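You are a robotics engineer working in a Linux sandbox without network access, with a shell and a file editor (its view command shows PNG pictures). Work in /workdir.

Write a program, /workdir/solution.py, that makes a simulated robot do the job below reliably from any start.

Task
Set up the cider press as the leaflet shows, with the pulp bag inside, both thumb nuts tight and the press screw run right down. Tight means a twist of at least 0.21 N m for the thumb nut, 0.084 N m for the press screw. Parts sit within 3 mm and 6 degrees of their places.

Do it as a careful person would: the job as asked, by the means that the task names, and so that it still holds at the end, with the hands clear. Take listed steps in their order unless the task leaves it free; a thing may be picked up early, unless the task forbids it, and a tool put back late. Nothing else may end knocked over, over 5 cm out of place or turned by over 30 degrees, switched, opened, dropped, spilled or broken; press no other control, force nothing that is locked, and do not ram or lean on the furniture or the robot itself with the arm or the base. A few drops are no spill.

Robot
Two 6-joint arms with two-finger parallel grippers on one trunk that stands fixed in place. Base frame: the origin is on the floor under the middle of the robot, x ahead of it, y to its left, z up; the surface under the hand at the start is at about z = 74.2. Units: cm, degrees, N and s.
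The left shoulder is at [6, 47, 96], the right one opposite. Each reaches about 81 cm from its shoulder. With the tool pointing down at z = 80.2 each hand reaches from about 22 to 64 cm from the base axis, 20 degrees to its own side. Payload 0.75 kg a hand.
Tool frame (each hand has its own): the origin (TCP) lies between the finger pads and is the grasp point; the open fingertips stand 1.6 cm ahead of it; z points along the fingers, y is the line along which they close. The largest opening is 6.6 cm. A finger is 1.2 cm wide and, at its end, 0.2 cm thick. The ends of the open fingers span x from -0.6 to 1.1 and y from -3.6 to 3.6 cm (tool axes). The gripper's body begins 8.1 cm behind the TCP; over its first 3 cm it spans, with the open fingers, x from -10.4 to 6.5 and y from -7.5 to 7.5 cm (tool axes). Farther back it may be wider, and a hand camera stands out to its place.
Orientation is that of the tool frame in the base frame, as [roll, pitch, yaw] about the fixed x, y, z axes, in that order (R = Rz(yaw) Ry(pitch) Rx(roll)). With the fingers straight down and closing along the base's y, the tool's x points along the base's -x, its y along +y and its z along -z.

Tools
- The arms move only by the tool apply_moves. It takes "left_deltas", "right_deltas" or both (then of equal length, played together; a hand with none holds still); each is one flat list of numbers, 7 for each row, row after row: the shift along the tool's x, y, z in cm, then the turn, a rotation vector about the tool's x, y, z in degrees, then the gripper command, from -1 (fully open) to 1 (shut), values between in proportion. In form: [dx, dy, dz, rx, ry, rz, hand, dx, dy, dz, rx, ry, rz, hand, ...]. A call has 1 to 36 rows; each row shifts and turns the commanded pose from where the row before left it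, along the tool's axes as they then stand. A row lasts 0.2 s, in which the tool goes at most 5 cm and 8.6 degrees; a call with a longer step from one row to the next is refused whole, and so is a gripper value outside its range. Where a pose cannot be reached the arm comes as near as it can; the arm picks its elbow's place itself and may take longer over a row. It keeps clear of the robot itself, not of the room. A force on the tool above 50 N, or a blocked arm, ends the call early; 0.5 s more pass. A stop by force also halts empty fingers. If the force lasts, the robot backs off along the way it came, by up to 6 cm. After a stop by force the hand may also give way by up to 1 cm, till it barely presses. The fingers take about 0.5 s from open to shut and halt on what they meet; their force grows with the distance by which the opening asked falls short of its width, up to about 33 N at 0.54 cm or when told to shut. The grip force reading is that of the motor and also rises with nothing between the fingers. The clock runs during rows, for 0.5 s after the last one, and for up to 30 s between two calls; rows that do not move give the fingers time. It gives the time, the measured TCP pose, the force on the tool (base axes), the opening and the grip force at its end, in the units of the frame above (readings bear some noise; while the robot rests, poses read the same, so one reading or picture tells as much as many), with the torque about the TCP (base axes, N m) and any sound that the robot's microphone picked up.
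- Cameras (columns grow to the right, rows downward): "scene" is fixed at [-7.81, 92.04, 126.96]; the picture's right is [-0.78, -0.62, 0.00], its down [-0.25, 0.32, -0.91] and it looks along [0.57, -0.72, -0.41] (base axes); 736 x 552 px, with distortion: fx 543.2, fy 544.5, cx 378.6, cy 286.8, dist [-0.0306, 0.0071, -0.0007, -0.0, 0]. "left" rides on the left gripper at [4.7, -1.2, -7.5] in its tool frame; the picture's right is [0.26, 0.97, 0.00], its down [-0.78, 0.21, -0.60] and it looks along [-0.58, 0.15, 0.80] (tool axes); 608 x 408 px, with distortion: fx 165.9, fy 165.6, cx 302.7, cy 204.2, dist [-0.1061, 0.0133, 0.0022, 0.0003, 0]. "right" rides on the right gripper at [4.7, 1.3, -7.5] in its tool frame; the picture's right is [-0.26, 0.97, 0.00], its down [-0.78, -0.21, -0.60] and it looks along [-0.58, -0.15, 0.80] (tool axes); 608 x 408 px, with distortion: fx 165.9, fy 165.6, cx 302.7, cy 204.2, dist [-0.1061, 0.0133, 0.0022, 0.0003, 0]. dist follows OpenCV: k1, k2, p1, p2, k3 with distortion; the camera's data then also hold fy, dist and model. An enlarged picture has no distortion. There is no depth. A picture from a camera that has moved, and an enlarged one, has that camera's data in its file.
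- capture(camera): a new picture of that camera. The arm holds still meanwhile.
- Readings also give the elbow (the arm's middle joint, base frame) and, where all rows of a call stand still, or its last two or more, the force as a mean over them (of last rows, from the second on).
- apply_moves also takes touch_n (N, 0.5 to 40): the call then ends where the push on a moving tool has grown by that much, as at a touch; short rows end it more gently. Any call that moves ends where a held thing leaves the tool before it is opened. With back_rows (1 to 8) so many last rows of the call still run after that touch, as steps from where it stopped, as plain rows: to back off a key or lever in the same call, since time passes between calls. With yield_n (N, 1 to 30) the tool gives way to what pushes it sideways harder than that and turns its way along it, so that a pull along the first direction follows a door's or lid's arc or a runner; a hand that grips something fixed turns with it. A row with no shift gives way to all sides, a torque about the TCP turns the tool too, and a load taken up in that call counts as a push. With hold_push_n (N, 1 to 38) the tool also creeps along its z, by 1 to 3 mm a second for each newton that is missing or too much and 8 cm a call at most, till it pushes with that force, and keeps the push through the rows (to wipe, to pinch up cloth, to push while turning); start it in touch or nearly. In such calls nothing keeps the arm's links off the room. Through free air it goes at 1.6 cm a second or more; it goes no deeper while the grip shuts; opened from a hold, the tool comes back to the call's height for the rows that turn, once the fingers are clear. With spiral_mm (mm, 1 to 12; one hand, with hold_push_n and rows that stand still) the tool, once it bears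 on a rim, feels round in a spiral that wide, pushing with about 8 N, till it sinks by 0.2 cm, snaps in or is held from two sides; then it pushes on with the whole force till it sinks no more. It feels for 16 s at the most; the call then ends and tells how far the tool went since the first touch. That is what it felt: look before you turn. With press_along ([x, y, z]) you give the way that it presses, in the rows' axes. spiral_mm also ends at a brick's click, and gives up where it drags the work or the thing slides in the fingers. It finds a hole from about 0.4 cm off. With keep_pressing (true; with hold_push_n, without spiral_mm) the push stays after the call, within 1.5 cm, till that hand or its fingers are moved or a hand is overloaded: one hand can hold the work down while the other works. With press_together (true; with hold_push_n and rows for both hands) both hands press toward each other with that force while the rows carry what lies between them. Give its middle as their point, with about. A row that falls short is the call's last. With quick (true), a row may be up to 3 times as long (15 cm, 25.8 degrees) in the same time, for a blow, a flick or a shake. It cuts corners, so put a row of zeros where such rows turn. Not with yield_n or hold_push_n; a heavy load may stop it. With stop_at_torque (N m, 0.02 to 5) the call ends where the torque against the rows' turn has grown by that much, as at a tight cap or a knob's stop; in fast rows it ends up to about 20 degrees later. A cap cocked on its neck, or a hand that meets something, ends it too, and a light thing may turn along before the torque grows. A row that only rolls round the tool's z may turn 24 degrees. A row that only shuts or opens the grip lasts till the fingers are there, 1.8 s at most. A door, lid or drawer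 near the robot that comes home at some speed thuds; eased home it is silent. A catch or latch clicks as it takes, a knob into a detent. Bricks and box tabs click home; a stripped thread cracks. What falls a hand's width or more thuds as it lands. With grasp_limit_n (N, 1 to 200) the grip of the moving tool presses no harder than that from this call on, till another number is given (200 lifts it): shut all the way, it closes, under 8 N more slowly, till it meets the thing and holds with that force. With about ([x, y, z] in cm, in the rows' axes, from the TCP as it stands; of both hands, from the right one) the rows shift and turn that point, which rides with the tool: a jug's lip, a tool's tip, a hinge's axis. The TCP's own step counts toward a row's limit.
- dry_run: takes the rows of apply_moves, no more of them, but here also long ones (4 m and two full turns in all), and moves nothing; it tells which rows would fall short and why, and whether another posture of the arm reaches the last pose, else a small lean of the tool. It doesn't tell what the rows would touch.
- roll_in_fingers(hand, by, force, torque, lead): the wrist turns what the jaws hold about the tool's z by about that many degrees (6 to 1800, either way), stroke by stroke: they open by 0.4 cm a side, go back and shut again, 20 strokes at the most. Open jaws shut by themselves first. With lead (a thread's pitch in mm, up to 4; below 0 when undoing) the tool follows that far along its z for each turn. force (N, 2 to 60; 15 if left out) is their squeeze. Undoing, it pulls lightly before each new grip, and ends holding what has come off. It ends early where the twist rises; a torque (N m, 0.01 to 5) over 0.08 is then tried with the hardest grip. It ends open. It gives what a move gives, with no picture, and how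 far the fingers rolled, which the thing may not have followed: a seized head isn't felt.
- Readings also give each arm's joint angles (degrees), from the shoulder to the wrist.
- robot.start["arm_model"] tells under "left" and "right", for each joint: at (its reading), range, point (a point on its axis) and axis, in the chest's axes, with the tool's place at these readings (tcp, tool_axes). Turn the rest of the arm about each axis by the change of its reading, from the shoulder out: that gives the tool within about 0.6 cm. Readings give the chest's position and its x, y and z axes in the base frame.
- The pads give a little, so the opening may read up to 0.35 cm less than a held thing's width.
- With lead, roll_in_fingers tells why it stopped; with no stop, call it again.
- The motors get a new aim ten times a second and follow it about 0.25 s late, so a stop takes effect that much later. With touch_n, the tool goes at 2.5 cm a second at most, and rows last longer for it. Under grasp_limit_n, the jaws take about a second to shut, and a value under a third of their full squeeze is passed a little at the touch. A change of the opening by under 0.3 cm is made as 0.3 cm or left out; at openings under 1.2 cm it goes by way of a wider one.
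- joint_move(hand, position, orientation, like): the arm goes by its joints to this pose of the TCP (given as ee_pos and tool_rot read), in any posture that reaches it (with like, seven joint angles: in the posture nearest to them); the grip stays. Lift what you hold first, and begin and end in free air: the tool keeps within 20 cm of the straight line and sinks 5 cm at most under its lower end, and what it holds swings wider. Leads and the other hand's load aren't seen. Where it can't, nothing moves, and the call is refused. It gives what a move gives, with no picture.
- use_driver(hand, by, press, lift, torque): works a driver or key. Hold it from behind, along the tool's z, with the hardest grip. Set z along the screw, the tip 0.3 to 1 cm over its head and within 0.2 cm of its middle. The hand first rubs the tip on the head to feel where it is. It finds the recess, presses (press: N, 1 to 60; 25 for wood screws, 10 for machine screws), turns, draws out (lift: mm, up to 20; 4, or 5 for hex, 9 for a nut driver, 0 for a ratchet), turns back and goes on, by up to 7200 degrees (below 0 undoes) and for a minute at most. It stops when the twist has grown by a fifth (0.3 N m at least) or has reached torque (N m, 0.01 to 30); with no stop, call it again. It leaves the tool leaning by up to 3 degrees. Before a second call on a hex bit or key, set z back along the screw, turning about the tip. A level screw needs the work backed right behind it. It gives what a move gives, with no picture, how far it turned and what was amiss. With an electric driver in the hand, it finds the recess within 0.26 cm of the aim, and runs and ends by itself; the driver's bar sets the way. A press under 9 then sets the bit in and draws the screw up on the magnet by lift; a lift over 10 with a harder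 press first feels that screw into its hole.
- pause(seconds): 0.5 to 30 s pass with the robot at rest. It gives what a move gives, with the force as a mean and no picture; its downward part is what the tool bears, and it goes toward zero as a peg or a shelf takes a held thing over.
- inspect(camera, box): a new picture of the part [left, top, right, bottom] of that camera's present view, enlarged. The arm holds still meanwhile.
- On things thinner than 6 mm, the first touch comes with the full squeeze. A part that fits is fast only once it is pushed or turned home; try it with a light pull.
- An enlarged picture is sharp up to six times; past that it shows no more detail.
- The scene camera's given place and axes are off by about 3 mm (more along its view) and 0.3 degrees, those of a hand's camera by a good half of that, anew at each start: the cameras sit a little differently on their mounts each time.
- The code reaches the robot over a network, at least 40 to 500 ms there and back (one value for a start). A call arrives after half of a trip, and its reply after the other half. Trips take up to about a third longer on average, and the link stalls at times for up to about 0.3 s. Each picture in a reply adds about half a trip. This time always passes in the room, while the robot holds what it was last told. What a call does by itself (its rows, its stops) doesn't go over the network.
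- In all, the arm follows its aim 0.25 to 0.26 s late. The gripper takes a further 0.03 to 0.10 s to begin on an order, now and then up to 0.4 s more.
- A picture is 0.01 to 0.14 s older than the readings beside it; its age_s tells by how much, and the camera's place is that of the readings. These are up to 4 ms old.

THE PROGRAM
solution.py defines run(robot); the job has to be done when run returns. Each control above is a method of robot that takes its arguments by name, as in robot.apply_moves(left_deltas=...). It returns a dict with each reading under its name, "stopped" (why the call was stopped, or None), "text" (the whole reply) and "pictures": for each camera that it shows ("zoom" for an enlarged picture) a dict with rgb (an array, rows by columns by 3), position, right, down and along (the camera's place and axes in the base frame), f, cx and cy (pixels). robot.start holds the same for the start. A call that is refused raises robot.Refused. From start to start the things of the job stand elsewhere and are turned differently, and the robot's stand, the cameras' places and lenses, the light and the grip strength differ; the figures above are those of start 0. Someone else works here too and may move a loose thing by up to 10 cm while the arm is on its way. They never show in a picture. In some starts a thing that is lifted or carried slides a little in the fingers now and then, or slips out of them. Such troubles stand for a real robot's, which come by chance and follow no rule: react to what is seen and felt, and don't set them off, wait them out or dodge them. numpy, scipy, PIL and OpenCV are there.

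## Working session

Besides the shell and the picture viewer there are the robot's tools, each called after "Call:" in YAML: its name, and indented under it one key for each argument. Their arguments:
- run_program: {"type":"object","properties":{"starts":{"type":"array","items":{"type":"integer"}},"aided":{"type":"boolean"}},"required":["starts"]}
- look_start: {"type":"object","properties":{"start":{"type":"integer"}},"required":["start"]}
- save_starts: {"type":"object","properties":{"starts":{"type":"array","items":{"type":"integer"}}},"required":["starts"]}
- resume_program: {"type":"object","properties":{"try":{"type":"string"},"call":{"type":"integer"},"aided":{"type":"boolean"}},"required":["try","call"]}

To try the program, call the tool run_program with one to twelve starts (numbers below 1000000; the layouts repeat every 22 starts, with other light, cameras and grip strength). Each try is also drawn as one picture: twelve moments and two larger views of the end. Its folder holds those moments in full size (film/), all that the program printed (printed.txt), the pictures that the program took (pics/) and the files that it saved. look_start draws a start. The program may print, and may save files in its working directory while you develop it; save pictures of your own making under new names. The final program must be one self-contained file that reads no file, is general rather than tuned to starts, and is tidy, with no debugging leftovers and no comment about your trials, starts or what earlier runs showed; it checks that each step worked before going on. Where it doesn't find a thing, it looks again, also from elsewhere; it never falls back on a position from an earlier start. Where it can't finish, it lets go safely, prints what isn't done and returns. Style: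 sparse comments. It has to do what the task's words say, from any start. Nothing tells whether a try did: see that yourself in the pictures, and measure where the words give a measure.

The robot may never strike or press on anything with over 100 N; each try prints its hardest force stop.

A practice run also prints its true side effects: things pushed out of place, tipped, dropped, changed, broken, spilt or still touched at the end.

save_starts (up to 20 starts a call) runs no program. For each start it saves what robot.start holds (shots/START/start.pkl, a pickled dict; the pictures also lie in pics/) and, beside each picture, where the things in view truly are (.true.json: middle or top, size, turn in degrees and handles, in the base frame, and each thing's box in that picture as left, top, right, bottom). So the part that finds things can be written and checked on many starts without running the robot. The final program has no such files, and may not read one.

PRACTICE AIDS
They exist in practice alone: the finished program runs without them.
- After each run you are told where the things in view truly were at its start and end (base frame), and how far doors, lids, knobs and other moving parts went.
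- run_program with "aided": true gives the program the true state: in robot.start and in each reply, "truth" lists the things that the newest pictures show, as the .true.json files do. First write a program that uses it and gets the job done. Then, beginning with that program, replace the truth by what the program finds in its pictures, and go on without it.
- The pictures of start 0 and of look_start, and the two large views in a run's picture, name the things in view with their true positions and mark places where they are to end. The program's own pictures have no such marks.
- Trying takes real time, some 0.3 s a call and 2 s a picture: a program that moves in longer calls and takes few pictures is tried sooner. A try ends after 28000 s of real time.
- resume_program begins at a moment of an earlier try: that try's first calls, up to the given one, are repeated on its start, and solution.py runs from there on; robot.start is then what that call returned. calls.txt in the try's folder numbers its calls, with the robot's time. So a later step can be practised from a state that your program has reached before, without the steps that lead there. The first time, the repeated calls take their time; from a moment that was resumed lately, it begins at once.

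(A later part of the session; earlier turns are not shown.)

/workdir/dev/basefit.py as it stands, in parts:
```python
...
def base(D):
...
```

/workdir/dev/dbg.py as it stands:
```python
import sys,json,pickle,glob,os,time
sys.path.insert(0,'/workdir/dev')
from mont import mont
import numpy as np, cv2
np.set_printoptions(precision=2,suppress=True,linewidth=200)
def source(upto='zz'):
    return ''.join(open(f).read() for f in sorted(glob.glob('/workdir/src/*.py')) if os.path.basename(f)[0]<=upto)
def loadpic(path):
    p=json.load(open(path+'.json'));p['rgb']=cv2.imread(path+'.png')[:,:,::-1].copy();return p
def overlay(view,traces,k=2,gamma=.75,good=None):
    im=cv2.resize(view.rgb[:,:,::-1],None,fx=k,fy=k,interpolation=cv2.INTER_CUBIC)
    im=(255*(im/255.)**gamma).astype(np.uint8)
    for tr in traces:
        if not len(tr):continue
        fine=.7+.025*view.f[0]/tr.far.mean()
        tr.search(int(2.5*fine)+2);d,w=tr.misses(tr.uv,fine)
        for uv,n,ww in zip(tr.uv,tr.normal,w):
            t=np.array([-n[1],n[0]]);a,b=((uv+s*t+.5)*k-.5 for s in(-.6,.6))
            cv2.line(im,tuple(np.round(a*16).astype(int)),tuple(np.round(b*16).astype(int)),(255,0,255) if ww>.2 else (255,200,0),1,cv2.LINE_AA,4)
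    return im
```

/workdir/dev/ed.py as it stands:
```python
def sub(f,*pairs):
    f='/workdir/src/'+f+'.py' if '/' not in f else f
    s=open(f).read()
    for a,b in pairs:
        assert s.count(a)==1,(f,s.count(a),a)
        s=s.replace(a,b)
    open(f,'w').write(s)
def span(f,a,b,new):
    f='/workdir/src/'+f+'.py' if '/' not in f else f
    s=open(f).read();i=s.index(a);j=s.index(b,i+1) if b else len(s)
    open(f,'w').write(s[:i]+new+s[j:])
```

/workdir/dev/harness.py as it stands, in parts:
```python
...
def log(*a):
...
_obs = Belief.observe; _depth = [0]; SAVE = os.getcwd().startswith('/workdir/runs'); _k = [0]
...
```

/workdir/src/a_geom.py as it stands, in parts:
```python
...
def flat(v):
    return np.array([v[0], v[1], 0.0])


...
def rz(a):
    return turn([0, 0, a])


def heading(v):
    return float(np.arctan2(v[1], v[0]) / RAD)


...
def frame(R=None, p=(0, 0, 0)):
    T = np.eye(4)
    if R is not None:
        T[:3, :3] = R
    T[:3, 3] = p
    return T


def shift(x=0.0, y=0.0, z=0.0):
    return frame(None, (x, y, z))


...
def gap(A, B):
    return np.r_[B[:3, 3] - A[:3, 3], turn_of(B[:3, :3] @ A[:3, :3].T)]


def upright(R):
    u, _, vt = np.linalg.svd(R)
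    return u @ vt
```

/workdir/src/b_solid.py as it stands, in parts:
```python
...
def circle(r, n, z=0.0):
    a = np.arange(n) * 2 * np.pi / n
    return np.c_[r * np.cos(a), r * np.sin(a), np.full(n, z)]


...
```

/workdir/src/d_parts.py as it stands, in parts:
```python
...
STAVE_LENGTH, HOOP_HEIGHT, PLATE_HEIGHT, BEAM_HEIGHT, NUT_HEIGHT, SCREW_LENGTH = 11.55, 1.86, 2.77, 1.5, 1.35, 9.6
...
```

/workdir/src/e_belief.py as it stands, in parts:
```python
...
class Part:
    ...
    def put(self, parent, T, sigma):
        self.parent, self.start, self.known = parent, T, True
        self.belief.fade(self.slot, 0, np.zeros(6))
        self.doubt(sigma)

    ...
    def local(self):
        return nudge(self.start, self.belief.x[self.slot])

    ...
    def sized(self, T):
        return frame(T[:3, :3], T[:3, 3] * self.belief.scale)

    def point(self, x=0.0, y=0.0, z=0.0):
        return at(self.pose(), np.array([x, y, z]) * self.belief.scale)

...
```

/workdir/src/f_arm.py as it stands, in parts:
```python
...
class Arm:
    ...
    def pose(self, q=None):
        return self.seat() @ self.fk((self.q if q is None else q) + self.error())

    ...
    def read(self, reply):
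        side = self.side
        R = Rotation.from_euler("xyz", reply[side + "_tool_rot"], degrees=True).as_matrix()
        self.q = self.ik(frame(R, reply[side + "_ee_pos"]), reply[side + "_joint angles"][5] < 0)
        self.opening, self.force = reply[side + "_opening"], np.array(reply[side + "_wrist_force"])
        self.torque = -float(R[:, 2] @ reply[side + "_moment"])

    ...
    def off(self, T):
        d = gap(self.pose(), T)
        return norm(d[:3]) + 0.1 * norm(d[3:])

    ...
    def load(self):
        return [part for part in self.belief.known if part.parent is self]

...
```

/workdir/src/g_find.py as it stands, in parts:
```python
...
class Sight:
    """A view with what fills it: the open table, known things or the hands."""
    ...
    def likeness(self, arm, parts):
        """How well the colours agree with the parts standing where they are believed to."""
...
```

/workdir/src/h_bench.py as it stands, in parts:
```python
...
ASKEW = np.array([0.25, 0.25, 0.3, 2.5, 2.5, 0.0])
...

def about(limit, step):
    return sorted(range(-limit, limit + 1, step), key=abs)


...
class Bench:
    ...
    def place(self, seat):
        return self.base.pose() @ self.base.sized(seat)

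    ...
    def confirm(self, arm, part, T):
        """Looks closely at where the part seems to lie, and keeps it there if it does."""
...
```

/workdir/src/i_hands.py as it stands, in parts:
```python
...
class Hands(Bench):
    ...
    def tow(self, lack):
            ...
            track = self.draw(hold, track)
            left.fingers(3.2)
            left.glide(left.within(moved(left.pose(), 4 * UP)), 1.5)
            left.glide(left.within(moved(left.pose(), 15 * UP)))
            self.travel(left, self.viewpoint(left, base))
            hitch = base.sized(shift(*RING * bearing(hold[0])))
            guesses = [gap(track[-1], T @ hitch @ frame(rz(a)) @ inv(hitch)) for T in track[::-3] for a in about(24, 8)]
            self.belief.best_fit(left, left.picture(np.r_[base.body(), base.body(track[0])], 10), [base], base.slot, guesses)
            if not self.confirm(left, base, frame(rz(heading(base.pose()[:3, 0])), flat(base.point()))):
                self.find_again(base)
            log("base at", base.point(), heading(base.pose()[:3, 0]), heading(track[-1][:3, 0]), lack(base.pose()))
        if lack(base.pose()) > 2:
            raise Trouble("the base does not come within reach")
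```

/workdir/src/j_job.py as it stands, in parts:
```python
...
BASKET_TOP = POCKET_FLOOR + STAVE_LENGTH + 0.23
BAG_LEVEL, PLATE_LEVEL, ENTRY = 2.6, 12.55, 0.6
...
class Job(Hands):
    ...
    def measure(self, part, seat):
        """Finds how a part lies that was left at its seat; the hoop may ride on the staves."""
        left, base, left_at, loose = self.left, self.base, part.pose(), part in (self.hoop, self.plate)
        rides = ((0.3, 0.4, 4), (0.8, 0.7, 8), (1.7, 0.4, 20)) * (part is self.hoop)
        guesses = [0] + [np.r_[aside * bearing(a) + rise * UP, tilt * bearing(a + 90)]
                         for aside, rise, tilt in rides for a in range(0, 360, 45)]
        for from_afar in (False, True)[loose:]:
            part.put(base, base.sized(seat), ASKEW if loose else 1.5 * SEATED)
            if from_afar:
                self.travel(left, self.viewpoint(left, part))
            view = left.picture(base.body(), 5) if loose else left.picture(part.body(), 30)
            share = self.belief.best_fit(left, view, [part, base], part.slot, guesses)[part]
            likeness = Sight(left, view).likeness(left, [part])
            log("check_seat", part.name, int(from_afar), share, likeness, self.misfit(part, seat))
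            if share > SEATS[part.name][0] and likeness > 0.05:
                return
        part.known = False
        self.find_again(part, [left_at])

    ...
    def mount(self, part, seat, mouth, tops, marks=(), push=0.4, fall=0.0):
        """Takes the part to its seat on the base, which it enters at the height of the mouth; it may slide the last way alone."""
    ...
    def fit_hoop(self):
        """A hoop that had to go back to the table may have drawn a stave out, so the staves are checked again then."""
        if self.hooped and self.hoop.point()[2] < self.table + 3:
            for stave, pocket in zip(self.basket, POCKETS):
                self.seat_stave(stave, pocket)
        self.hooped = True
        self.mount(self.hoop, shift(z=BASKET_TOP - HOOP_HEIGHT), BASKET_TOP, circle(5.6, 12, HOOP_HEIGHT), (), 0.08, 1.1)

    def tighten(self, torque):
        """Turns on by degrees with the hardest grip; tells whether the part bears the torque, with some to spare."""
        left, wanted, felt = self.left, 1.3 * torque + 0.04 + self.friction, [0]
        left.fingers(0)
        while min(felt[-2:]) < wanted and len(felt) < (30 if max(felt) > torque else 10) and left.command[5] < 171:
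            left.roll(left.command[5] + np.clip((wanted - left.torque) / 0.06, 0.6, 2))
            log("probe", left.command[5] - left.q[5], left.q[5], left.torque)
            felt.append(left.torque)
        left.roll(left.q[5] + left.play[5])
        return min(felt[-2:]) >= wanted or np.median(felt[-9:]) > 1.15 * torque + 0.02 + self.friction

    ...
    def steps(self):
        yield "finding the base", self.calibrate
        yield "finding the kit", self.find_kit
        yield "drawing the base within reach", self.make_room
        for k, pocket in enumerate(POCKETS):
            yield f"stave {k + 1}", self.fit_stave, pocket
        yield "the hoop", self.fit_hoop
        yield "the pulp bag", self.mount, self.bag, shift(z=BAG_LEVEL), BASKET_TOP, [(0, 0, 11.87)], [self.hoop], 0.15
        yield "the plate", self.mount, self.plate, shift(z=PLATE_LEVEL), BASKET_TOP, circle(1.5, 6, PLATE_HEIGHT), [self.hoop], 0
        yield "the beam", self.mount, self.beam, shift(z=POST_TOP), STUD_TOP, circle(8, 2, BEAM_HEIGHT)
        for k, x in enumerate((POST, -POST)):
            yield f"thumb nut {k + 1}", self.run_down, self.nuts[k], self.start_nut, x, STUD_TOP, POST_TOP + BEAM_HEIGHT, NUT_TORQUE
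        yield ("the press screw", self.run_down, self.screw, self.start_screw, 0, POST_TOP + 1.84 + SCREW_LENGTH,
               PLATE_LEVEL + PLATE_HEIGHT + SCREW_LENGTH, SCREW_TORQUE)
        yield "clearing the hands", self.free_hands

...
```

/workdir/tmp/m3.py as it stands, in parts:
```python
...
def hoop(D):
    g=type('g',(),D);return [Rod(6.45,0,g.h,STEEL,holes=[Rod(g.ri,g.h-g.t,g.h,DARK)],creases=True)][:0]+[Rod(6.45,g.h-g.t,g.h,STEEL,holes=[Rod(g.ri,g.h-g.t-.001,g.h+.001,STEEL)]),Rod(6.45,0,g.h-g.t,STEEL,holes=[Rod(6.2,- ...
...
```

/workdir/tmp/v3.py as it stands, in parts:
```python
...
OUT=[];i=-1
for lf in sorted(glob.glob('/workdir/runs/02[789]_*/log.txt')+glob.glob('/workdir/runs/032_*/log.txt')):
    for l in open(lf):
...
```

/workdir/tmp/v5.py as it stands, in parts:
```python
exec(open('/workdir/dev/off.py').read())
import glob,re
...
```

```bash
cd /workdir; grep -n "upright" src/*.py; cat src/g_find.py
```

```text
src/a_geom.py:107:def upright(R):
src/c_view.py:13:        self.T = frame(upright(np.c_[picture["right"], picture["down"], picture["along"]]), picture["position"])
src/h_bench.py:267:            upright = part.pose()[2, 2]
src/h_bench.py:268:            score = 2 * share + 0.5 * likeness + 0.5 * max(fill, 0) + 0.15 * hinted + 0.25 * (upright > 0.9)
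src/h_bench.py:271:            if plain and score > best[0] and not (part.heavy and upright < -0.3 or self.mistaken(part)):
src/h_bench.py:315:        if part is self.base and not self.confirm(self.scout(part.point()), part, upright(part.local())):


# ---------------------------------------------------------------- finding things

# Mean and spread of log brightness, log red/green and log green/blue, against the table's colour.
COLOURS = {NOTHING: ([-0.1, 0, 0], [0.3, 0.025, 0.05]), DARK: ([-1.4, -0.38, 0.13], [0.6, 0.13, 0.1]),
           RED: ([-0.75, 0.65, 0.05], [0.4, 0.2, 0.2]), WOOD: ([-0.7, 0.19, 0.3], [0.4, 0.08, 0.13]),
           CLOTH: ([-0.3, 0.05, 0.2], [0.25, 0.05, 0.1]), RACK: ([-1.4, 0.21, 0.14], [0.5, 0.08, 0.13]),
           BRASS: ([-0.5, 0.19, 0.85], [0.45, 0.12, 0.35]), STEEL: ([-0.25, -0.06, -0.09], [0.45, 0.05, 0.07]),
           UNKNOWN: ([-1, 0, 0], [1.2, 0.3, 0.3])}
BENCH = np.array([[18.0, -60.0], [82.0, 68.0]])
CHART = np.mgrid[0:100, -70:80, 0:1][..., 0].transpose(1, 2, 0)


def cells(P):
    """Where points lie on a chart of the table, 1 cm a cell."""
    return tuple(np.moveaxis(np.clip(np.round(P[..., :2]).astype(int) + [0, 70], 0, [99, 149]), -1, 0))


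class Sight:
    """A view with what fills it: the open table, known things or the hands."""

    def __init__(self, arm, view):
        self.view, self.table, self.q, self.placed = view, arm.belief.table, arm.q, []
        grid = np.mgrid[2:view.size[1]:5, 2:view.size[0]:5][::-1].transpose(1, 2, 0)
        uv = grid.reshape(-1, 2)
        self.rays, self.open = view.rays(uv), np.ones(grid.shape[:2], np.float32)
        self.cover(arm.belief.placed(arm))
        ground = view.on_level(uv, self.table)[:, :2]
        bare = (self.open.ravel() > 0) & np.all((ground > BENCH[0] + 8) & (ground < BENCH[1] - 8), 1)
        self.soft = cv2.blur(view.rgb, (3, 3))
        rgb = self.soft[uv[:, 1], uv[:, 0]][bare if bare.sum() > 50 else slice(None)] + 4.0
        rgb = rgb[rgb.sum(1) >= 0.7 * np.percentile(rgb.sum(1), 80)]
        burnt, self.white = rgb.max(1) > 254, np.median(rgb, 0)
        if 20 < (~burnt).sum() < burnt.sum():
            self.white = unit(np.median(rgb[~burnt], 0)) * norm(self.white) * (0.85 + 0.3 * burnt.mean())

    def cover(self, placed):
        self.placed += placed
        self.open *= first_hit(placed, self.view.T[:3, 3], self.rays)[2].reshape(self.open.shape) < 0

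    def open_at(self, P, uv):
        ahead = (P - self.view.T[:3, 3]) @ self.view.T[:3, 2] > 8
        return ahead & (self.view.sample(self.open, (uv - 2) / 5) > 0.99)

    def table_votes(self, P):
        """1 where these points look like the bare table, -1 where they don't, 0 where they aren't seen."""
        uv = self.view.project(P)
        light = self.view.sample(self.soft, uv).sum(-1) > 0.55 * self.white.sum()
        return self.open_at(P, uv) * np.where(light, 1, -1)

    def evidence(self, uv):
        """For each material, how likely it is that these pixels show it."""
        r, g, b = np.moveaxis(np.log((self.view.sample(self.soft, uv) + 4.0) / self.white), -1, 0)
        colour = np.stack([(r + g + b) / 3, r - g, g - b], -1).astype(np.float32)
        odds = {material: (1 + (((colour - np.float32(mean)) / np.float32(spread)) ** 2).sum(-1) / 6) ** -4.5 / np.prod(spread)
                for material, (mean, spread) in COLOURS.items()}
        total = sum(odds.values())
        return {material: np.float32(o / total) for material, o in odds.items()}

    def odds(self, materials):
        """Half-size maps of how far the known things are and, from -1 to 1, of each material against theirs."""
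        uv = np.mgrid[0:self.view.size[1]:2, 0:self.view.size[0]:2][::-1].transpose(1, 2, 0)
        far, known, _ = (a.reshape(uv.shape[:2]) for a in first_hit(self.placed, self.view.T[:3, 3], self.view.rays(uv)))
        evidence = self.evidence(uv)
        rival = evidence[UNKNOWN] + sum(e * (known == m) for m, e in evidence.items())
        return np.float32(np.dstack([np.minimum(far, 200)] + [(evidence[m] - rival) / (evidence[m] + rival) for m in materials]))

    def likeness(self, arm, parts):
        """How well the colours agree with the parts standing where they are believed to."""
        uv = self.view.project(np.concatenate([part.body() for part in parts]))
        uv = uv[self.view.inside(uv)]
        if len(uv) < 10:
            return 0.0
        _, material, owner = first_hit(arm.belief.placed(arm), self.view.T[:3, 3], self.view.rays(uv))
        evidence, own = self.evidence(uv), np.isin(owner, [arm.belief.known.index(part) for part in parts])
        hits = [evidence[m][own & (material == m)] for m in set(material[own]) & set(COLOURS) - {UNKNOWN}]
        return float(np.concatenate(hits).mean()) if hits else 0.0

    def candidates(self, part, zone, count=3):
        """The best poses for the part, by its outline and colours in the picture redrawn from above."""
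        scale = part.belief.scale
        z, density = self.table + part.level * scale, 3.0
        rest = part.rests()[0]
        size = np.linalg.norm(part.body(rest)[:, :2], axis=1).max() + 1.5
        xs, ys = (np.arange(zone[0][k] - size, zone[1][k] + size, 1 / density) for k in (0, 1))
        P = np.stack([*np.meshgrid(xs, ys), np.full((len(ys), len(xs)), z)], -1)
        uv = self.view.project(P)
        clear = np.float32(self.open_at(P, uv))
        chart = View(dict(rgb=self.view.sample(self.view.rgb, uv), f=400 * density, cx=len(xs) // 2, cy=len(ys) // 2,
                          right=[1, 0, 0], down=[0, 1, 0], along=UP, position=[0, 0, -400]))
        evidence = {m: e * clear for m, e in self.evidence(uv).items()}
        clear = cv2.erode(clear, np.ones((3, 3)))
        edges, faces = self.template(part, rest, size)
        reach = int(size * density) + 1
        best, best_yaw = np.zeros((2, len(ys) - 2 * reach, len(xs) - 2 * reach), np.float32)
        for yaw in np.arange(0, (part.period or 1) if rest[2, 2] > 0.9 else 360, min(90 / size, 10)):
            R = rz(yaw)[:2, :2]
            marks = [(p, chart.edge_map(round((way + yaw) / 22.5), sign, 1, clear), 1 / len(edges)) for p, way, sign in edges]
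            score = np.zeros_like(best)
            for p, image, weight in marks + [(p, evidence[material], weight) for p, material, weight in faces]:
                u, v = np.round(R @ p * density).astype(int) + reach
                score += np.float32(weight) * image[v:v + best.shape[0], u:u + best.shape[1]]
            best_yaw[score > best], best = yaw, np.maximum(score, best)
        found = []
        for _ in range(count):
            _, score, _, (u, v) = cv2.minMaxLoc(best)
            found.append((score, frame(rz(best_yaw[v, u]), [xs[u + reach], ys[v + reach], 0]) @ rest))
            cv2.circle(best, (u, v), int(0.6 * size * density), 0, -1)
        return found

    @staticmethod
    def template(part, rest, size):
        """Edges (place, direction, sign) and faces (place, material, weight) of the part seen from above."""
        scale = part.belief.scale
        placed, eye = [(part.solids, rest, scale)], np.array([0, 0, 400.0])
        above = View(dict(rgb=np.zeros((300, 300, 3), np.uint8), f=3200, cx=150, cy=150,
                          right=[1, 0, 0], down=[0, -1, 0], along=-UP, position=eye))
        trace = Trace(above, placed, 0, 3)
        P = at(rest, trace.p * scale)
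        level = np.flatnonzero(np.abs(P[:, 2] - part.level * scale) < 1.5)
        edges = [(P[i, :2], -heading(trace.normal[i]), int(trace.sign[i])) for i in level[::len(level) // 60 + 1]]
        P = np.random.default_rng(0).uniform(-size, size, (3000, 3)) * [1, 1, 0]
        P = P[np.linalg.norm(P, axis=1) < size]
        far, material, owner = first_hit(placed, eye, (P - eye) / 400)
        on = np.flatnonzero(np.isin(material, list(COLOURS)) & (np.abs(400 - far - part.level * scale) < 3.5))[:60]
        away = np.linalg.norm(P[:, None] - P[owner >= 0][:400], axis=2).min(1)
        around = np.flatnonzero((owner < 0) & (away > 0.8) & (away < 2.2))[:30]
        main = np.bincount(material[on]).argmax()
        return edges, ([(P[i, :2], material[i], 1 / len(on)) for i in on]
                       + [(P[i, :2], main, -0.7 / len(around)) for i in around])


class Silhouettes:
    """Rates poses of a part over the table by how much of its colours it covers in these sights."""

    def __init__(self, part, sights):
        materials = list(dict.fromkeys(solid.material for solid in part.solids))
        points, self.normals, kinds = skin(part.solids, 130)
        self.part, self.middle, self.random = part, part.body(np.eye(4)).mean(0), np.random.default_rng(0)
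        self.points, kinds = points * part.belief.scale - self.middle, np.equal.outer(kinds, materials)
        self.weights = 4 * kinds / (kinds.sum(0) + 1) ** 0.5 / (kinds.sum(0) ** 0.5).sum()
        self.maps = [(sight, sight.odds(materials)) for sight in sights]

    @staticmethod
    def odds(sight, maps, P):
        P = P + sight.table * UP
        seen = View.sample(maps, sight.view.project(P) / 2)
        return np.where(seen[..., :1] > np.linalg.norm(P - sight.view.T[:3, 3], axis=-1, keepdims=True), seen[..., 1:], -0.1)

    def scores(self, R, p):
        P, N, covered = self.points @ R.transpose(0, 2, 1) + p[:, None], self.normals @ R.transpose(0, 2, 1), 0
        for sight, maps in self.maps:
            back = sight.view.T[:3, 3] - sight.table * UP - P
            facing = np.maximum((N * back).sum(-1), 0) / np.linalg.norm(back, axis=-1)
            covered += (facing * (self.odds(sight, maps, P) * self.weights).sum(-1)).sum(1) / len(self.maps)
        low = P[..., 2].min(1)
        return covered + 0.5 * np.minimum(low + 0.3, 0) - 0.005 * low

    def score(self, T):
        return self.scores(T[None, :3, :3], at(T, [self.middle]))[0]

    def likely_poses(self, seeds, rest, leaning):
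        """The two unlike poses that rate best: resting thus on the table, or leaning from that on anything."""
        part, random, free = self.part, self.random, np.array([1, 1, leaning, leaning, leaning, 1])
        R = (Rotation.from_rotvec(random.normal(0, 0.5 * leaning, (4000, 3)))
             * Rotation.from_rotvec(random.uniform(0, 2 * np.pi, (4000, 1)) * UP)).as_matrix() @ rest[:3, :3]
        p = random.choice(seeds, 4000) - np.einsum("nij,nj->ni", R, random.choice(self.points[self.weights[:, 0] > 0], 4000))
        if not leaning:
            p[:, 2] = at(rest, self.middle)[2]
        best = self.scores(R, p)
        for size, kept in zip(*np.geomspace((1.2, 300), (0.12, 30), 50 + 80 * leaning).T):
            order = np.argsort(-best)[:int(kept)]
            R, p, best = R[order], p[order], best[order]
            d = random.normal(0, size, (len(p), 6)) * free * (random.random((len(p), 6)) < 0.6)
            turned, shifted = Rotation.from_rotvec(0.3 * d[:, 3:]).as_matrix() @ R, p + d[:, :3]
            new = self.scores(turned, shifted)
            R[new > best], p[new > best], best = turned[new > best], shifted[new > best], np.maximum(new, best)
        found = []
        for k in np.argsort(-best):
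            T = frame(R[k], p[k] - R[k] @ self.middle)
            if len(found) < 2 and all(max(part.distance([P], E) for P in part.body(T)[::3]) > 0.4 for _, E in found):
                found.append((best[k], T))
        return found

    def guesses(self, top, zone, height, step):
        """Poses in a zone of the table's top for a part that may have fallen; the likeliest first."""
        P = np.stack(np.meshgrid(*(np.arange(*ends, step) for ends in (*zone.T, (0.3, height))), indexing="ij"), -1)
        haze = sum(self.odds(sight, maps, P)[..., 0] for sight, maps in self.maps)
        haze[cv2.dilate(top, np.ones((5, 5)))[cells(P)] == 0] = -np.inf
        seeds = P.reshape(-1, 3)[np.argsort(haze, None)[-1500:]]
        found = sorted((c for how in product(self.part.rests(), (0, 1)) for c in self.likely_poses(seeds, *how)), key=lambda c: -c[0])
        log("guesses", [round(float(s), 2) for s, _ in found])
        return [T for score, T in found if score > max(0.6 * found[0][0], 0)]
```

```bash
cd /workdir; ls dev; cat dev/build.py; cat dev/harness.py 2>/dev/null | head -150
```

```text
__pycache__
basefit.py
build.py
dbg.py
dims.py
ed.py
fake.py
harness.py
holdeval.py
holdset.py
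idv.py
kin.py
kit.sh
lg.sh
m_a.py
m_b.py
m_f.py
m_r.py
m_step.py
m_survey.py
m_x.py
mkdrops.py
mont.py
off.py
phys.py
rec.py
rec.sh
reg.py
regall.sh
regset.txt
resume.txt
rp.py
seat.py
st.py
sv.py
vis0.py
import sys, re; sys.path.insert(0,'/workdir/dev')
from dbg import source
s=source()
if len(sys.argv)>1: s+=open('/workdir/dev/harness.py').read()+'\n'+open(sys.argv[1]).read()
else:
    s=''.join(l for l in s.splitlines(True) if not re.match(r'\s*(if .*: )?log\(',l)).replace('for count in range','for _ in range')
    assert not re.search(r'(?<![.\w])log\(',s)
open('/workdir/solution.py','w').write(s); compile(s,'solution.py','exec')


# ================================================================ DEV HARNESS
import sys, os, pickle, time, io
sys.path.insert(0, '/workdir/dev')
import dbg
cv2.setNumThreads(1)
np.set_printoptions(precision=2, suppress=True, linewidth=200)
class _P(pickle.Pickler):
    def persistent_id(s, o):
        if isinstance(o, type) and globals().get(o.__name__) is o and o.__module__ == View.__module__: return ('c', o.__name__)
        if isinstance(o, Rec) or getattr(o, 'is_robot', False) is True: return ('r', '')
class _U(pickle.Unpickler):
    robot = None
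    def persistent_load(s, p): return globals()[p[1]] if p[0] == 'c' else s.robot
def dump(o, path):
    with open(path, 'wb') as f: _P(f).dump(o)
def load(path, robot=None):
    u = _U(open(path, 'rb')); u.robot = robot; return u.load()
_vi = View.__init__
def _vinit(s, picture): _vi(s, picture); s.pic = picture
def _vset(s, st): _vinit(s, st[0]); s.__dict__.update(st[1])
View.__init__ = _vinit; View.__setstate__ = _vset
View.__getstate__ = lambda s: (s.pic, {k: v for k, v in s.__dict__.items() if k not in ('pic', 'rgb', 'smooth', 'gx', 'gy', 'maps')})
class Rec:
    n = 0; t = 0; truth = None; stage = ''
    def __init__(s, robot): s.r = robot; s.start = robot.start; s.Refused = robot.Refused; s.log = open('replies.txt', 'w'); s.t0 = time.time()
    def __getattr__(s, name):
        def f(**k):
            Rec.n += 1
            try: r = getattr(s.r, name)(**k)
            except s.Refused as e: print('REFUSED', Rec.n, name, e); raise
            Rec.t = r.get('time', Rec.t); Rec.truth = r.get('truth', Rec.truth); Rec.last = r
            notes = [l for l in r['text'].split('\n') if l and not l.startswith(('stops so far', 'time', 'left_', 'right_', 'chest', 'left joints', 'right joints', 'truth', 'picture', 'Picture'))] if name not in ('capture', 'inspect') else []
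            if notes: log('  !', name, ' | '.join(notes)[:400])
            return r
        return f
_logf = None
def log(*a):
    global _logf
    if _logf is None: _logf = open('log.txt', 'w') if os.getcwd().startswith('/workdir/runs') else sys.stdout
    if a[0] == 'tight way': a = (*a, why2(sys._getframe(1).f_locals))
    if a[0] == 'MISHAP':
        import traceback
        a = ('MISHAP', repr(a[1]), '>'.join('%s:%d' % (x.name, x.lineno) for x in traceback.extract_tb(a[1].__traceback__)[1:]), why(a[1]))
        if SAVE: dump(sys._getframe(1).f_locals['self'], 'mh_%04d.pkl' % Rec.n)
    print('#%d t%.0f' % (Rec.n, Rec.t), *a, file=_logf, flush=True)
_obs = Belief.observe; _depth = [0]; SAVE = os.getcwd().startswith('/workdir/runs'); _k = [0]
def _observe(s, arm, view, parts, *a, **k):
    if _depth[0] or not parts: return _obs(s, arm, view, parts, *a, **k)
    _k[0] += 1; tag = 'ob/%04d_%03d' % (Rec.n, _k[0])
    if SAVE: os.makedirs('ob', exist_ok=True); dump((s, arm, view, parts, a, k), tag + '.pkl')
    pre = {p: inv(arm.pose()) @ p.pose() for p in parts}; R = arm.pose()[:3, :3]
    _depth[0] += 1
    try: r = _obs(s, arm, view, parts, *a, **k)
    finally: _depth[0] -= 1
    def d(p):
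        g = gap(pre[p], inv(arm.pose()) @ p.pose()); return np.r_[R @ g[:3], R @ g[3:]]
    log('  ob', _k[0], arm.side[0], 'f%d' % view.f[0], *['%s %.2f %s%s' % (p.name, r[p], d(p), terr(p)) for p in parts])
    if SAVE:
        im = dbg.overlay(view, s.trace(arm, view, parts).values(), 1.5)
        cv2.putText(im, ' '.join('%s %.2f' % (p.name, r[p]) for p in parts), (4, 18), 0, .6, (0, 0, 255), 2); cv2.imwrite(tag + '.jpg', im)
    return r
Belief.observe = _observe
_fol = Arm.follow; MOVES = []
def _follow(s, path, free=True, **o):
    q0, c0, w0 = s.q.copy(), s.command.copy(), s.way.copy()
    plan = DROPS.get(Rec.stage)
    if plan and s.load() and s.grip == 1 and free and norm(gap(s.pose(), s.pose(path[-1]))[:3]) > 2.9:
        plan[0] -= 1
        if plan[0] <= 0:
            _fol(s, path[:max(1, int(len(path) * (1 + plan.pop(0))))]); part = s.load()[0]
            log('INJECT', part.name, part.body().mean(0) - s.belief.table * UP)
            s.fingers(min(s.held + 2, 6.6)); s.fingers(0); return 'still held'
    r = _fol(s, path, free, **o)
    e = gap(s.pose(path[-1]), s.pose())
    log('mv', s.side[0], len(path), s.pose()[:3, 3], 'err', e[:3], 'dq', path[-1] - q0, 'qerr', s.q - path[-1], 'F', s.force.round(0), r or '')
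    if SAVE:
        with open('moves.pkl', 'ab') as f: pickle.dump(dict(side=s.side, q0=q0, c0=c0, w0=w0, path=np.array(path), q=s.q, way=s.way, play=s.play, free=free, F=s.force), f)
    return r
Arm.follow = _follow
def terr(p):
    P = np.concatenate([at(s.T, s.points) for s in p.solids]); c = p.point(*(P.min(0) + P.max(0)) / 2); ts = tru(p.name)
    if not ts: return ''
    t = min(ts, key=lambda t: norm(t[0] - c)); m = t[0]
    if p.name == 'base': m = m + 0.79 * p.belief.scale * bearing(t[1] + 90)
    return ' TE%s tilt %s/%.0f' % (c - m, t[2], angle(p.pose()[:3, 2], UP)) if norm(m - c) < 12 else ''
def tru(name):
    return [(np.array(t['centre']), t['yaw'], t['tilt']) for t in Rec.truth or [] if name in t['name']]
NAMES = ['cal', 'kit', 'tow'] + ['s%d' % k for k in range(10)] + ['hoop', 'bag', 'plate', 'beam', 'nut0', 'nut1', 'screw', 'end']
SKIP, LAST, DROPS = (), 'end', {}
def _identify(s, arm, part, sights, middle, hints=(), _g=Bench.identify):
    if SAVE: dump((s, arm, part, sights, middle, hints, Rec.truth), 'id_%04d_%s.pkl' % (Rec.n, part.name))
    r = _g(s, arm, part, sights, middle, hints); log('found', part.name, part.known and terr(part)); return r
Bench.identify = _identify
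def _survey(s, _g=Bench.survey):
    r = _g(s)
    if SAVE: dump((s, r, Rec.truth), 'sv_%04d.pkl' % Rec.n)
    return r
Bench.survey = _survey
def _trial(s, arm, part, T, sights, _t=Bench.trial):
    _depth[0] += 1
    try: r = _t(s, arm, part, T, sights)
    finally: _depth[0] -= 1
    log('     trial', terr(part)); return r
Bench.trial = _trial
Arm.ahead = 1.05
def _slide(s, arm, part, marks, _t=Hands.follow_slide):
    views = []; pic = arm.picture
    def picture(*a):
        views.append(pic(*a)); del arm.picture
        if SAVE: dump((s, arm, part, marks, views[0]), 'fs_%04d.pkl' % Rec.n)
        return views[0]
    _depth[0] += 1; arm.picture = picture
    try: r = _t(s, arm, part, marks)
    finally: _depth[0] -= 1
    log('     follow_slide', r, terr(part))
    if SAVE: cv2.imwrite('ob/%04d_slide.jpg' % Rec.n, dbg.overlay(views[0], s.belief.trace(arm, views[0], [part, *marks]).values(), 1.5))
    return r
Hands.follow_slide = _slide
def run(robot):
    fresh = robot.start['time'] < 0.01; robot = Rec(robot); first = 0
    if fresh: J = Job(robot)
    else:
        f, *rest = next(l for l in open('/workdir/dev/resume.txt') if 'start%s/' % os.getcwd().split('start')[-1].split('_')[0] in l).split(); J = load(f, robot); J.__class__ = Job
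        _, n, stage = os.path.basename(f)[:-4].split('_'); Rec.n = int(n)
        first = NAMES.index(rest[0]) if rest else NAMES.index(stage) + 1
        if 'PATCH' in globals(): PATCH(J)
    for name, step in list(zip(NAMES, J.steps()))[first:NAMES.index(LAST) + 1]:
        if name in SKIP: continue
        Rec.stage = name
        ok = J.persist(*step[1:], **({'tries': TRIES} if 'TRIES' in globals() else {}))
        log('STAGE', name, ok, 'cpu %.0f' % time.process_time()); dump(J, 'cp_%04d_%s.pkl' % (Rec.n, name if ok else 'fail'))
        if not ok:
            print('FAILED', name)
            if not DROPS or name in NAMES[:3] or not J.persist(J.free_hands, tries=1): break
def why(e):
    tb = e.__traceback__
    while tb.tb_next: tb = tb.tb_next
    L = tb.tb_frame.f_locals
    return why2(L) if tb.tb_frame.f_code.co_name == 'travel' else ''
def why2(L):
    J, arm = L['self'], L['arm']
    def who(T):
        P = at(T, arm.shape()); c = min([(t.distance(P), getattr(t, 'name', 'arm')) for t in J.belief.parts + [J.other(arm)] if getattr(t, 'known', 1) and getattr(t, 'parent', 0) is not arm], key=lambda c: c[0])
        return '%s %s %.1f/%.1f room %.0f' % (T[:3, 3].round(0), c[1], c[0], J.clearance(arm, T), arm.spare(T))
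    s = 'best %.1f\n start %s %s\n end %s %s' % (L['best'][0], who(L['ends'][0][0]), arm.q.round(0), who(L['T']), arm.joints_for(L['T']).round(0))
    if L['best'][1]: s += '\n mid ' + who(min(map(arm.pose, L['best'][1]), key=lambda T: J.clearance(arm, T))) + ' minroom %.0f' % min(map(arm.room, L['best'][1]))
    return s.replace('\n', ';')
```

```bash
cd /workdir; cat > tmp/e1.py <<'E'
import sys; sys.path.insert(0,'dev')
from ed import *
sub('h_bench',('''def about(limit''','''def standing(T):
    return frame(rz(heading(T[:3, 0])), flat(T[:3, 3]))


def about(limit'''),('part, upright(part.local()))','part, standing(part.pose()))'),
('upright = part.pose()[2, 2]','erect = part.pose()[2, 2]'),('(upright > 0.9)','(erect > 0.9)'),('and upright < -0.3','and erect < -0.3'))
sub('i_hands',('self.confirm(left, base, frame(rz(heading(base.pose()[:3, 0])), flat(base.point())))','self.confirm(left, base, standing(base.pose()))'))
sub('j_job',('''    def tighten(self''','''    def fill(self, part, level, tops, push):
        """Puts a part into the basket, and checks that the hoop has stayed in its place."""
        self.mount(part, shift(z=level), BASKET_TOP, tops, [self.hoop], push)
        self.fit_hoop()

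    def tighten(self'''),
('self.mount, self.bag, shift(z=BAG_LEVEL), BASKET_TOP, [(0, 0, 11.87)], [self.hoop], 0.15','self.fill, self.bag, BAG_LEVEL, [(0, 0, 11.87)], 0.15'),
('self.mount, self.plate, shift(z=PLATE_LEVEL), BASKET_TOP, circle(1.5, 6, PLATE_HEIGHT), [self.hoop], 0','self.fill, self.plate, PLATE_LEVEL, circle(1.5, 6, PLATE_HEIGHT), 0'))
E
python3 tmp/e1.py; cat dev/off.py; ls runs | tail -30; for d in runs/035_*; do echo $d $(grep -E "check_seat (hoop|bag|plate)" $d/log.txt | cut -c1-80 | sed 's/check_seat//; s/\(\.[0-9][0-9]\)[0-9]*/\1/g' | tr '\n' ';'); done
```

```text
import sys; sys.path.insert(0,'/workdir/dev')
from dbg import *
exec(source()+open('/workdir/dev/harness.py').read())
032_start89
032_start90
032_start92
032_start93
032_start94
032_start95
032_start96
032_start97
032_start98
032_start99
033_start95
034_start96
035_start100
035_start101
035_start102
035_start103
035_start104
035_start106
035_start107
035_start112
035_start113
035_start117
035_start118
035_start127
036_start127
037_start127
038_start127
039_start127
040_start127
041_start127
runs/035_start100 #622 t1072 hoop 1 0.96 0.63 [0.55 0.01 1.;#633 t1092 hoop 1 0.95 0.71 [0.08 0. 0.;#663 t1157 bag 0 0.62 0.12 [0.12 0.04 0.;#685 t1196 plate 1 0.79 0.89 [0.06 0.1 0;
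runs/035_start101 #491 t842 hoop 1 0.95 0.69 [0.17 0.01 0.6;#502 t859 hoop 1 0.95 0.68 [0.04 0.03 0.5;#526 t915 bag 0 0.61 0.45 [0.07 0.01 0.42];#548 t950 plate 1 0.84 0.93 [0.1 0.09 1.;
runs/035_start102 #667 t1354 hoop 1 0.97 0.82 [0.37 0.07 1.;#679 t1376 hoop 1 0.99 0.85 [0.12 0.02 0.45];
runs/035_start103 #620 t1163 hoop 1 0.98 0.79 [0.17 0.08 1.;#646 t1218 bag 0 0.62 0.20 [0.16 0.01 0.12;#673 t1262 plate 1 0.90 0.93 [0.19 0.17 0;#687 t1286 plate 1 0.86 0.94 [0.56 0.08 1.;#698 t1306 plate 1 0.86 0.94 [0.05 0.08 1;
runs/035_start104 #556 t980 hoop 1 0.92 0.93 [0.5 0.71 5.1;#565 t995 hoop 1 0.99 0.92 [0.26 0.02 1.1;#581 t1017 hoop 1 0.97 0.92 [0.19 0.03 1.;#594 t1036 hoop 1 0.97 0.93 [0.16 0.05 1.;#620 t1093 bag 0 0.62 0.16 [0.08 0.03 0.;#642 t1129 plate 1 0.80 0.95 [0.15 0.23 0;
runs/035_start106 #1132 t1852 hoop 1 0.99 0.84 [0.22 0.03 1;#1143 t1872 hoop 1 0.99 0.84 [0.19 0.03 0;#1155 t1890 hoop 1 0.99 0.83 [0.01 0. 0;#1197 t1988 bag 0 0.59 0.27 [0.14 0. 0;#1219 t2028 plate 1 0.78 0.96 [0.13 0.11 ;
runs/035_start107 #605 t1216 hoop 1 0.98 0.66 [0.42 0.64 4.;#614 t1234 hoop 1 0.98 0.64 [0.2 0.06 2.;#623 t1249 hoop 1 0.98 0.62 [0.31 0.06 0.;#634 t1268 hoop 1 0.98 0.65 [0.1 0.05 0.;#664 t1339 bag 0 0.53 0.35 [0.03 0. 0.7;#687 t1384 plate 1 0.83 0.96 [0.1 0.06 1;
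runs/035_start112 #551 t1012 hoop 1 0.93 0.65 [0.68 0.64 1.3;#560 t1027 hoop 1 0.99 0.76 [0.57 0.17 1.;#575 t1051 hoop 1 0.97 0.81 [0.54 0.16 0.;#587 t1070 hoop 1 0.98 0.79 [0.52 0.16 0.;#600 t1091 hoop 1 0.97 0.81 [0.52 0.17 0.;#612 t1110 hoop 1 0.98 0.73 [0.51 0.18 1.;#624 t1129 hoop 1 0.98 0.74 [0.54 0.16 0.;#638 t1154 hoop 1 0.98 0.73 [0.51 0.14 0.;#649 t1172 hoop 1 0.95 0.81 [0.52 0.16 0.;#660 t1191 hoop 1 0.98 0.74 [0.39 0.15 0.;#672 t1211 hoop 1 0.98 0.74 [0.38 0.14 0.;#683 t1229 hoop 1 0.99 0.83 [0.41 0.12 0.;#694 t1247 hoop 1 0.98 0.73 [0.38 0.15 0.;#709 t1270 hoop 1 0.95 0.70 [0.57 0.14 1.6;#724 t1296 hoop 1 0.98 0.82 [0.38 0.05 1.;#735 t1315 hoop 1 0.99 0.73 [0.38 0.07 1.;#751 t1338 hoop 1 0.98 0.83 [0.37 0.08 1.;#762 t1356 hoop 1 0.98 0.80 [0.31 0.07 0.;#778 t1381 hoop 1 0.99 0.75 [0.32 0.06 0.;#790 t1400 hoop 1 0.98 0.81 [0.25 0.07 0.7;#817 t1458 bag 0 0.71 0.28 [0.13 0.03 0.9;#842 t1502 plate 1 0.85 0.92 [0.04 0.23 0;
runs/035_start113 #623 t1033 hoop 1 0.96 0.71 [0.3 0.03 0.;#634 t1052 hoop 1 0.97 0.76 [0.2 0.03 0.6;#645 t1070 hoop 1 0.96 0.73 [0.18 0.04 0.6;#658 t1092 hoop 1 0.97 0.73 [0.04 0.01 0.;#683 t1149 bag 0 0.62 0.21 [0.19 0.04 0.1;#707 t1189 plate 1 0.88 0.83 [0.14 0.09 1;
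runs/035_start117 #593 t1127 hoop 1 0.98 0.85 [0.51 0.37 4.;#602 t1142 hoop 1 0.97 0.82 [0.32 0.01 0.;#614 t1163 hoop 1 0.97 0.86 [0.25 0.01 0.;#625 t1183 hoop 1 0.97 0.84 [0.25 0.04 0.43;#636 t1203 hoop 1 0.97 0.84 [0.21 0.03 0.3;#661 t1267 bag 0 0.64 0.38 [0.2 0.02 0.;#688 t1314 plate 1 0.86 0.93 [0.07 0.08 1;
runs/035_start118 #596 t1038 hoop 1 0.98 0.92 [0.43 0.69 3.;#605 t1055 hoop 1 0.96 0.91 [0.34 0.08 1.;#616 t1076 hoop 1 0.97 0.92 [0.3 0.1 2.;#625 t1090 hoop 1 0.99 0.91 [0.33 0.02 0.;#637 t1111 hoop 1 0.99 0.90 [0.23 0.01 0.;#673 t1201 bag 0 0.25 0.87 [0. 0. 0.];#675 t1207 bag 1 0.12 0.64 [0. 0. 0.];
runs/035_start127 #639 t1190 hoop 1 0.96 0.89 [0.74 0.35 5.;#648 t1206 hoop 1 0.94 0.92 [0.58 0.15 2.;#657 t1221 hoop 1 0.95 0.91 [0.55 0.03 1.;#673 t1248 hoop 1 0.94 0.91 [0.43 0.04 1.;#687 t1272 hoop 1 0.96 0.91 [0.42 0.04 1.6;#698 t1293 hoop 1 0.95 0.91 [0.43 0.05 1.58];#709 t1313 hoop 1 0.96 0.92 [0.43 0.04 1.;#723 t1340 hoop 1 0.95 0.91 [0.43 0.02 1.;#734 t1361 hoop 1 0.93 0.91 [0.42 0.05 1.49;#746 t1382 hoop 1 0.95 0.92 [0.42 0.03 1.;#758 t1404 hoop 1 0.96 0.92 [0.41 0.04 1.;#769 t1424 hoop 1 0.94 0.92 [0.42 0.04 1.;#780 t1444 hoop 1 0.94 0.92 [0.41 0.05 1.;#796 t1470 hoop 1 0.97 0.91 [0.41 0.04 1.;#810 t1496 hoop 1 0.97 0.91 [0.42 0. 1.;#822 t1518 hoop 1 0.94 0.91 [0.41 0.04 1.;#837 t1542 hoop 1 0.96 0.91 [0.4 0.04 1.;#850 t1564 hoop 1 0.95 0.91 [0.41 0.03 1.;#861 t1584 hoop 1 0.94 0.91 [0.4 0.02 1.;#875 t1607 hoop 1 0.95 0.90 [0.41 0.03 1.;#887 t1628 hoop 1 0.96 0.91 [0.41 0.02 1.;#902 t1656 hoop 1 0.95 0.92 [0.42 0. 1.4;#913 t1676 hoop 1 0.95 0.91 [0.41 0.02 1.;#924 t1696 hoop 1 0.97 0.91 [0.4 0.03 1.;#938 t1719 hoop 1 0.96 0.91 [0.41 0.02 1.;#950 t1740 hoop 1 0.96 0.91 [0.41 0.02 1.;#962 t1761 hoop 1 0.96 0.91 [0.41 0.02 1.;#973 t1781 hoop 1 0.94 0.92 [0.4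 0.03 1.;#988 t1809 hoop 1 0.95 0.91 [0.41 0. 1.;#1004 t1835 hoop 1 0.94 0.91 [0.4 0.02 1;#1015 t1855 hoop 1 0.95 0.91 [0.4 0.02 1.2;#1028 t1878 hoop 1 0.97 0.91 [0.39 0.03 1.;#1044 t1903 hoop 1 0.94 0.91 [0.4 0.03 1;#1055 t1923 hoop 1 0.94 0.92 [0.4 0.02 1;#1071 t1948 hoop 1 0.96 0.91 [0.4 0.01 1;#1086 t1976 hoop 1 0.95 0.91 [0.41 0. 1;#1100 t1999 hoop 1 0.96 0.91 [0.4 0.01 1;#1111 t2018 hoop 1 0.95 0.92 [0.41 0.02 1;#1123 t2040 hoop 1 0.96 0.91 [0.4 0.03 1.4;#1134 t2059 hoop 1 0.96 0.91 [0.39 0.01 0;#1145 t2078 hoop 1 0.97 0.92 [0.3 0. 0;#1156 t2096 hoop 1 0.97 0.92 [0.29 0.01 0;#1191 t2185 bag 0 0.20 0.62 [0. 0. 0.];#1193 t2188 bag 1 0.31 0.68 [0. 0. 0.];#1237 t2305 bag 0 0.19 0.59 [0. 0. 0.];#1239 t2308 bag 1 0.34 0.64 [0. 0. 0.];#1286 t2426 bag 0 0.32 0.59 [0. 0. 0.];#1288 t2429 bag 1 0.35 0.66 [0. 0. 0.];#1304 t2472 bag 0 0.55 0.68 [0.56 0.06 1.;
```

```bash
cd /workdir; export OMP_NUM_THREADS=1 OPENBLAS_NUM_THREADS=1; cat > tmp/t20.py <<'E'
exec(open('/workdir/dev/off.py').read())
import glob,re
for d in sorted(glob.glob('/workdir/runs/035_*')+glob.glob('/workdir/runs/032_*')):
    ns=[int(l[1:].split()[0]) for l in open(d+'/log.txt') if 'check_seat plate' in l]
    if not ns: continue
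    fs=sorted(glob.glob(d+'/ob/%04d_*.pkl'%ns[-1]))
    if not fs: continue
    s,arm,view,parts,a,k=load(fs[0])
    _obs(s,arm,view,parts,*a,**k)
    base=parts[1]; hoop=[p for p in s.parts if p.name=='hoop'][0]
    before=hoop.local()[:3,3].copy()
    seat=shift(z=BASKET_TOP-HOOP_HEIGHT)
    hoop.put(base,base.sized(seat),ASKEW)
    r=_obs(s,arm,view,[hoop,base])
    print(d[-8:],round(r[hoop],2),round(Sight(arm,view).likeness(arm,[hoop]),2),before[:2],gap(base.sized(seat),hoop.local()))
E
python3 tmp/t20.py; python3 dev/build.py tmp/m_h.py
```

```text
start105 0.98 0.53 [ 0.09 -0.13] [ 0.13 -0.07 -0.01 -0.57  0.48  0.  ]
_start88 0.97 0.78 [-0.2  -0.07] [-0.1   0.12 -0.03 -0.28 -0.04  0.  ]
_start89 0.97 0.81 [-0.1  -0.01] [-0.08  0.05 -0.04  1.34  1.22  0.  ]
_start90 0.99 0.9 [ 0.05 -0.05] [ 0.05 -0.05  0.08  1.3  -0.88  0.  ]
_start92 0.98 0.75 [-0.08  0.02] [-0.02  0.06  0.01 -0.31  0.15  0.  ]
_start93 0.97 0.91 [ 0.12 -0.1 ] [ 0.02 -0.1   0.01 -0.07  0.35  0.  ]
_start94 0.96 0.7 [0.01 0.11] [ 0.02  0.11 -0.05  0.03  1.17  0.  ]
_start95 0.96 0.81 [0.21 0.18] [ 0.16  0.18 -0.04  0.56  1.12  0.  ]
_start96 0.96 0.84 [ 0.14 -0.05] [ 0.15 -0.01 -0.03 -0.73 -0.28  0.  ]
_start97 1.0 0.94 [ 0.13 -0.05] [ 0.13 -0.03 -0.06  0.34  0.35  0.  ]
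_start98 0.99 0.75 [-0.1  -0.01] [-0.02  0.04 -0.   -0.88 -0.41  0.  ]
_start99 0.97 0.86 [ 0.13 -0.05] [ 0.04 -0.14 -0.03 -0.87 -0.08  0.  ]
start100 0.96 0.61 [0.01 0.07] [ 0.02  0.09 -0.04  0.18 -0.03  0.  ]
start101 0.96 0.67 [-0.02  0.06] [ 0.04  0.03  0.01 -0.28  0.56  0.  ]
start103 0.97 0.77 [0.1  0.13] [ 0.07  0.06 -0.04 -0.55 -0.02  0.  ]
start104 0.98 0.94 [-0.06 -0.13] [-0.14 -0.13  0.06  0.44 -0.94  0.  ]
start106 0.99 0.83 [ 0.02 -0.02] [ 0.07  0.   -0.02 -0.86 -0.25  0.  ]
start107 0.98 0.7 [-0.1   0.03] [-0.08  0.02 -0.04 -0.67 -0.2   0.  ]
start112 0.99 0.85 [-0.25  0.1 ] [-0.21  0.13  0.03 -0.19 -0.93  0.  ]
start113 0.99 0.7 [-0.04  0.01] [-0.03  0.01 -0.02 -0.24 -0.39  0.  ]
start117 0.96 0.85 [-0.05  0.18] [-0.04  0.13  0.02  0.01 -0.45  0.  ]
```

Call:
resume_program:
  try: "035_start127"
  call: 556
  aided: true

```text
start 127: the program ran to its end; ended at 1170 s after 79 calls; force stops 0; side effects: none; picture: runs/042_start127/film.png
truly, at the start (base frame, cm): press base middle [65.0, 10.1, 83.5], turned 79.0 degrees; oak stave middle [34.0, -3.0, 80.9], turned -103.0 degrees; oak stave middle [32.7, -8.3, 80.9], turned -103.0 degrees; oak stave middle [31.5, -13.5, 80.9], turned -103.0 degrees; oak stave middle [30.3, -18.8, 80.9], turned -103.0 degrees; oak stave middle [29.0, -24.1, 80.9], turned -103.0 degrees; oak stave middle [41.5, -4.8, 80.9], turned -103.0 degrees; oak stave middle [40.3, -10.0, 80.9], turned -103.0 degrees; oak stave middle [39.0, -15.3, 80.9], turned -103.0 degrees; oak stave middle [37.8, -20.6, 80.9], turned -103.0 degrees; oak stave middle [36.6, -25.9, 80.9], turned -103.0 degrees; top hoop middle [57.7, 58.5, 75.0], turned 24.0 degrees; pulp bag middle [66.7, 35.6, 80.1], turned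 9.0 degrees; pressing plate middle [51.9, 33.5, 75.5], turned -5.0 degrees; crossbeam middle [39.5, 50.4, 75.0], turned 90.0 degrees; thumb nut middle [39.0, 20.1, 74.8], turned 89.0 degrees
truly, at the end (base frame, cm): press base middle [45.1, 15.7, 83.5], turned 38.0 degrees; oak stave middle [39.5, 17.8, 82.4], turned 74.0 degrees; oak stave middle [44.4, 21.6, 82.4], turned 4.0 degrees; oak stave middle [49.5, 18.1, 82.4], turned -70.0 degrees; oak stave middle [47.9, 12.1, 82.4], turned -141.0 degrees; oak stave middle [41.7, 11.9, 82.4], turned 146.0 degrees; oak stave middle [39.7, 14.4, 82.4], turned -70.0 degrees; oak stave middle [41.3, 20.5, 82.4], turned 38.0 degrees; oak stave middle [47.5, 20.7, 82.4], turned -34.0 degrees; oak stave middle [49.6, 14.8, 82.4], turned -106.0 degrees; oak stave middle [44.8, 10.9, 82.4], turned 2.0 degrees; top hoop middle [44.3, 16.2, 87.6], turned -20.0 degrees; pulp bag middle [66.7, 35.6, 80.1], turned 9.0 degrees; pressing plate middle [51.9, 33.5, 75.5], turned -5.0 degrees; crossbeam middle [39.5, 50.4, 75.0], turned 90.0 degrees; thumb nut middle [34.2, 37.2, 74.8], turned 108.0 degrees
```

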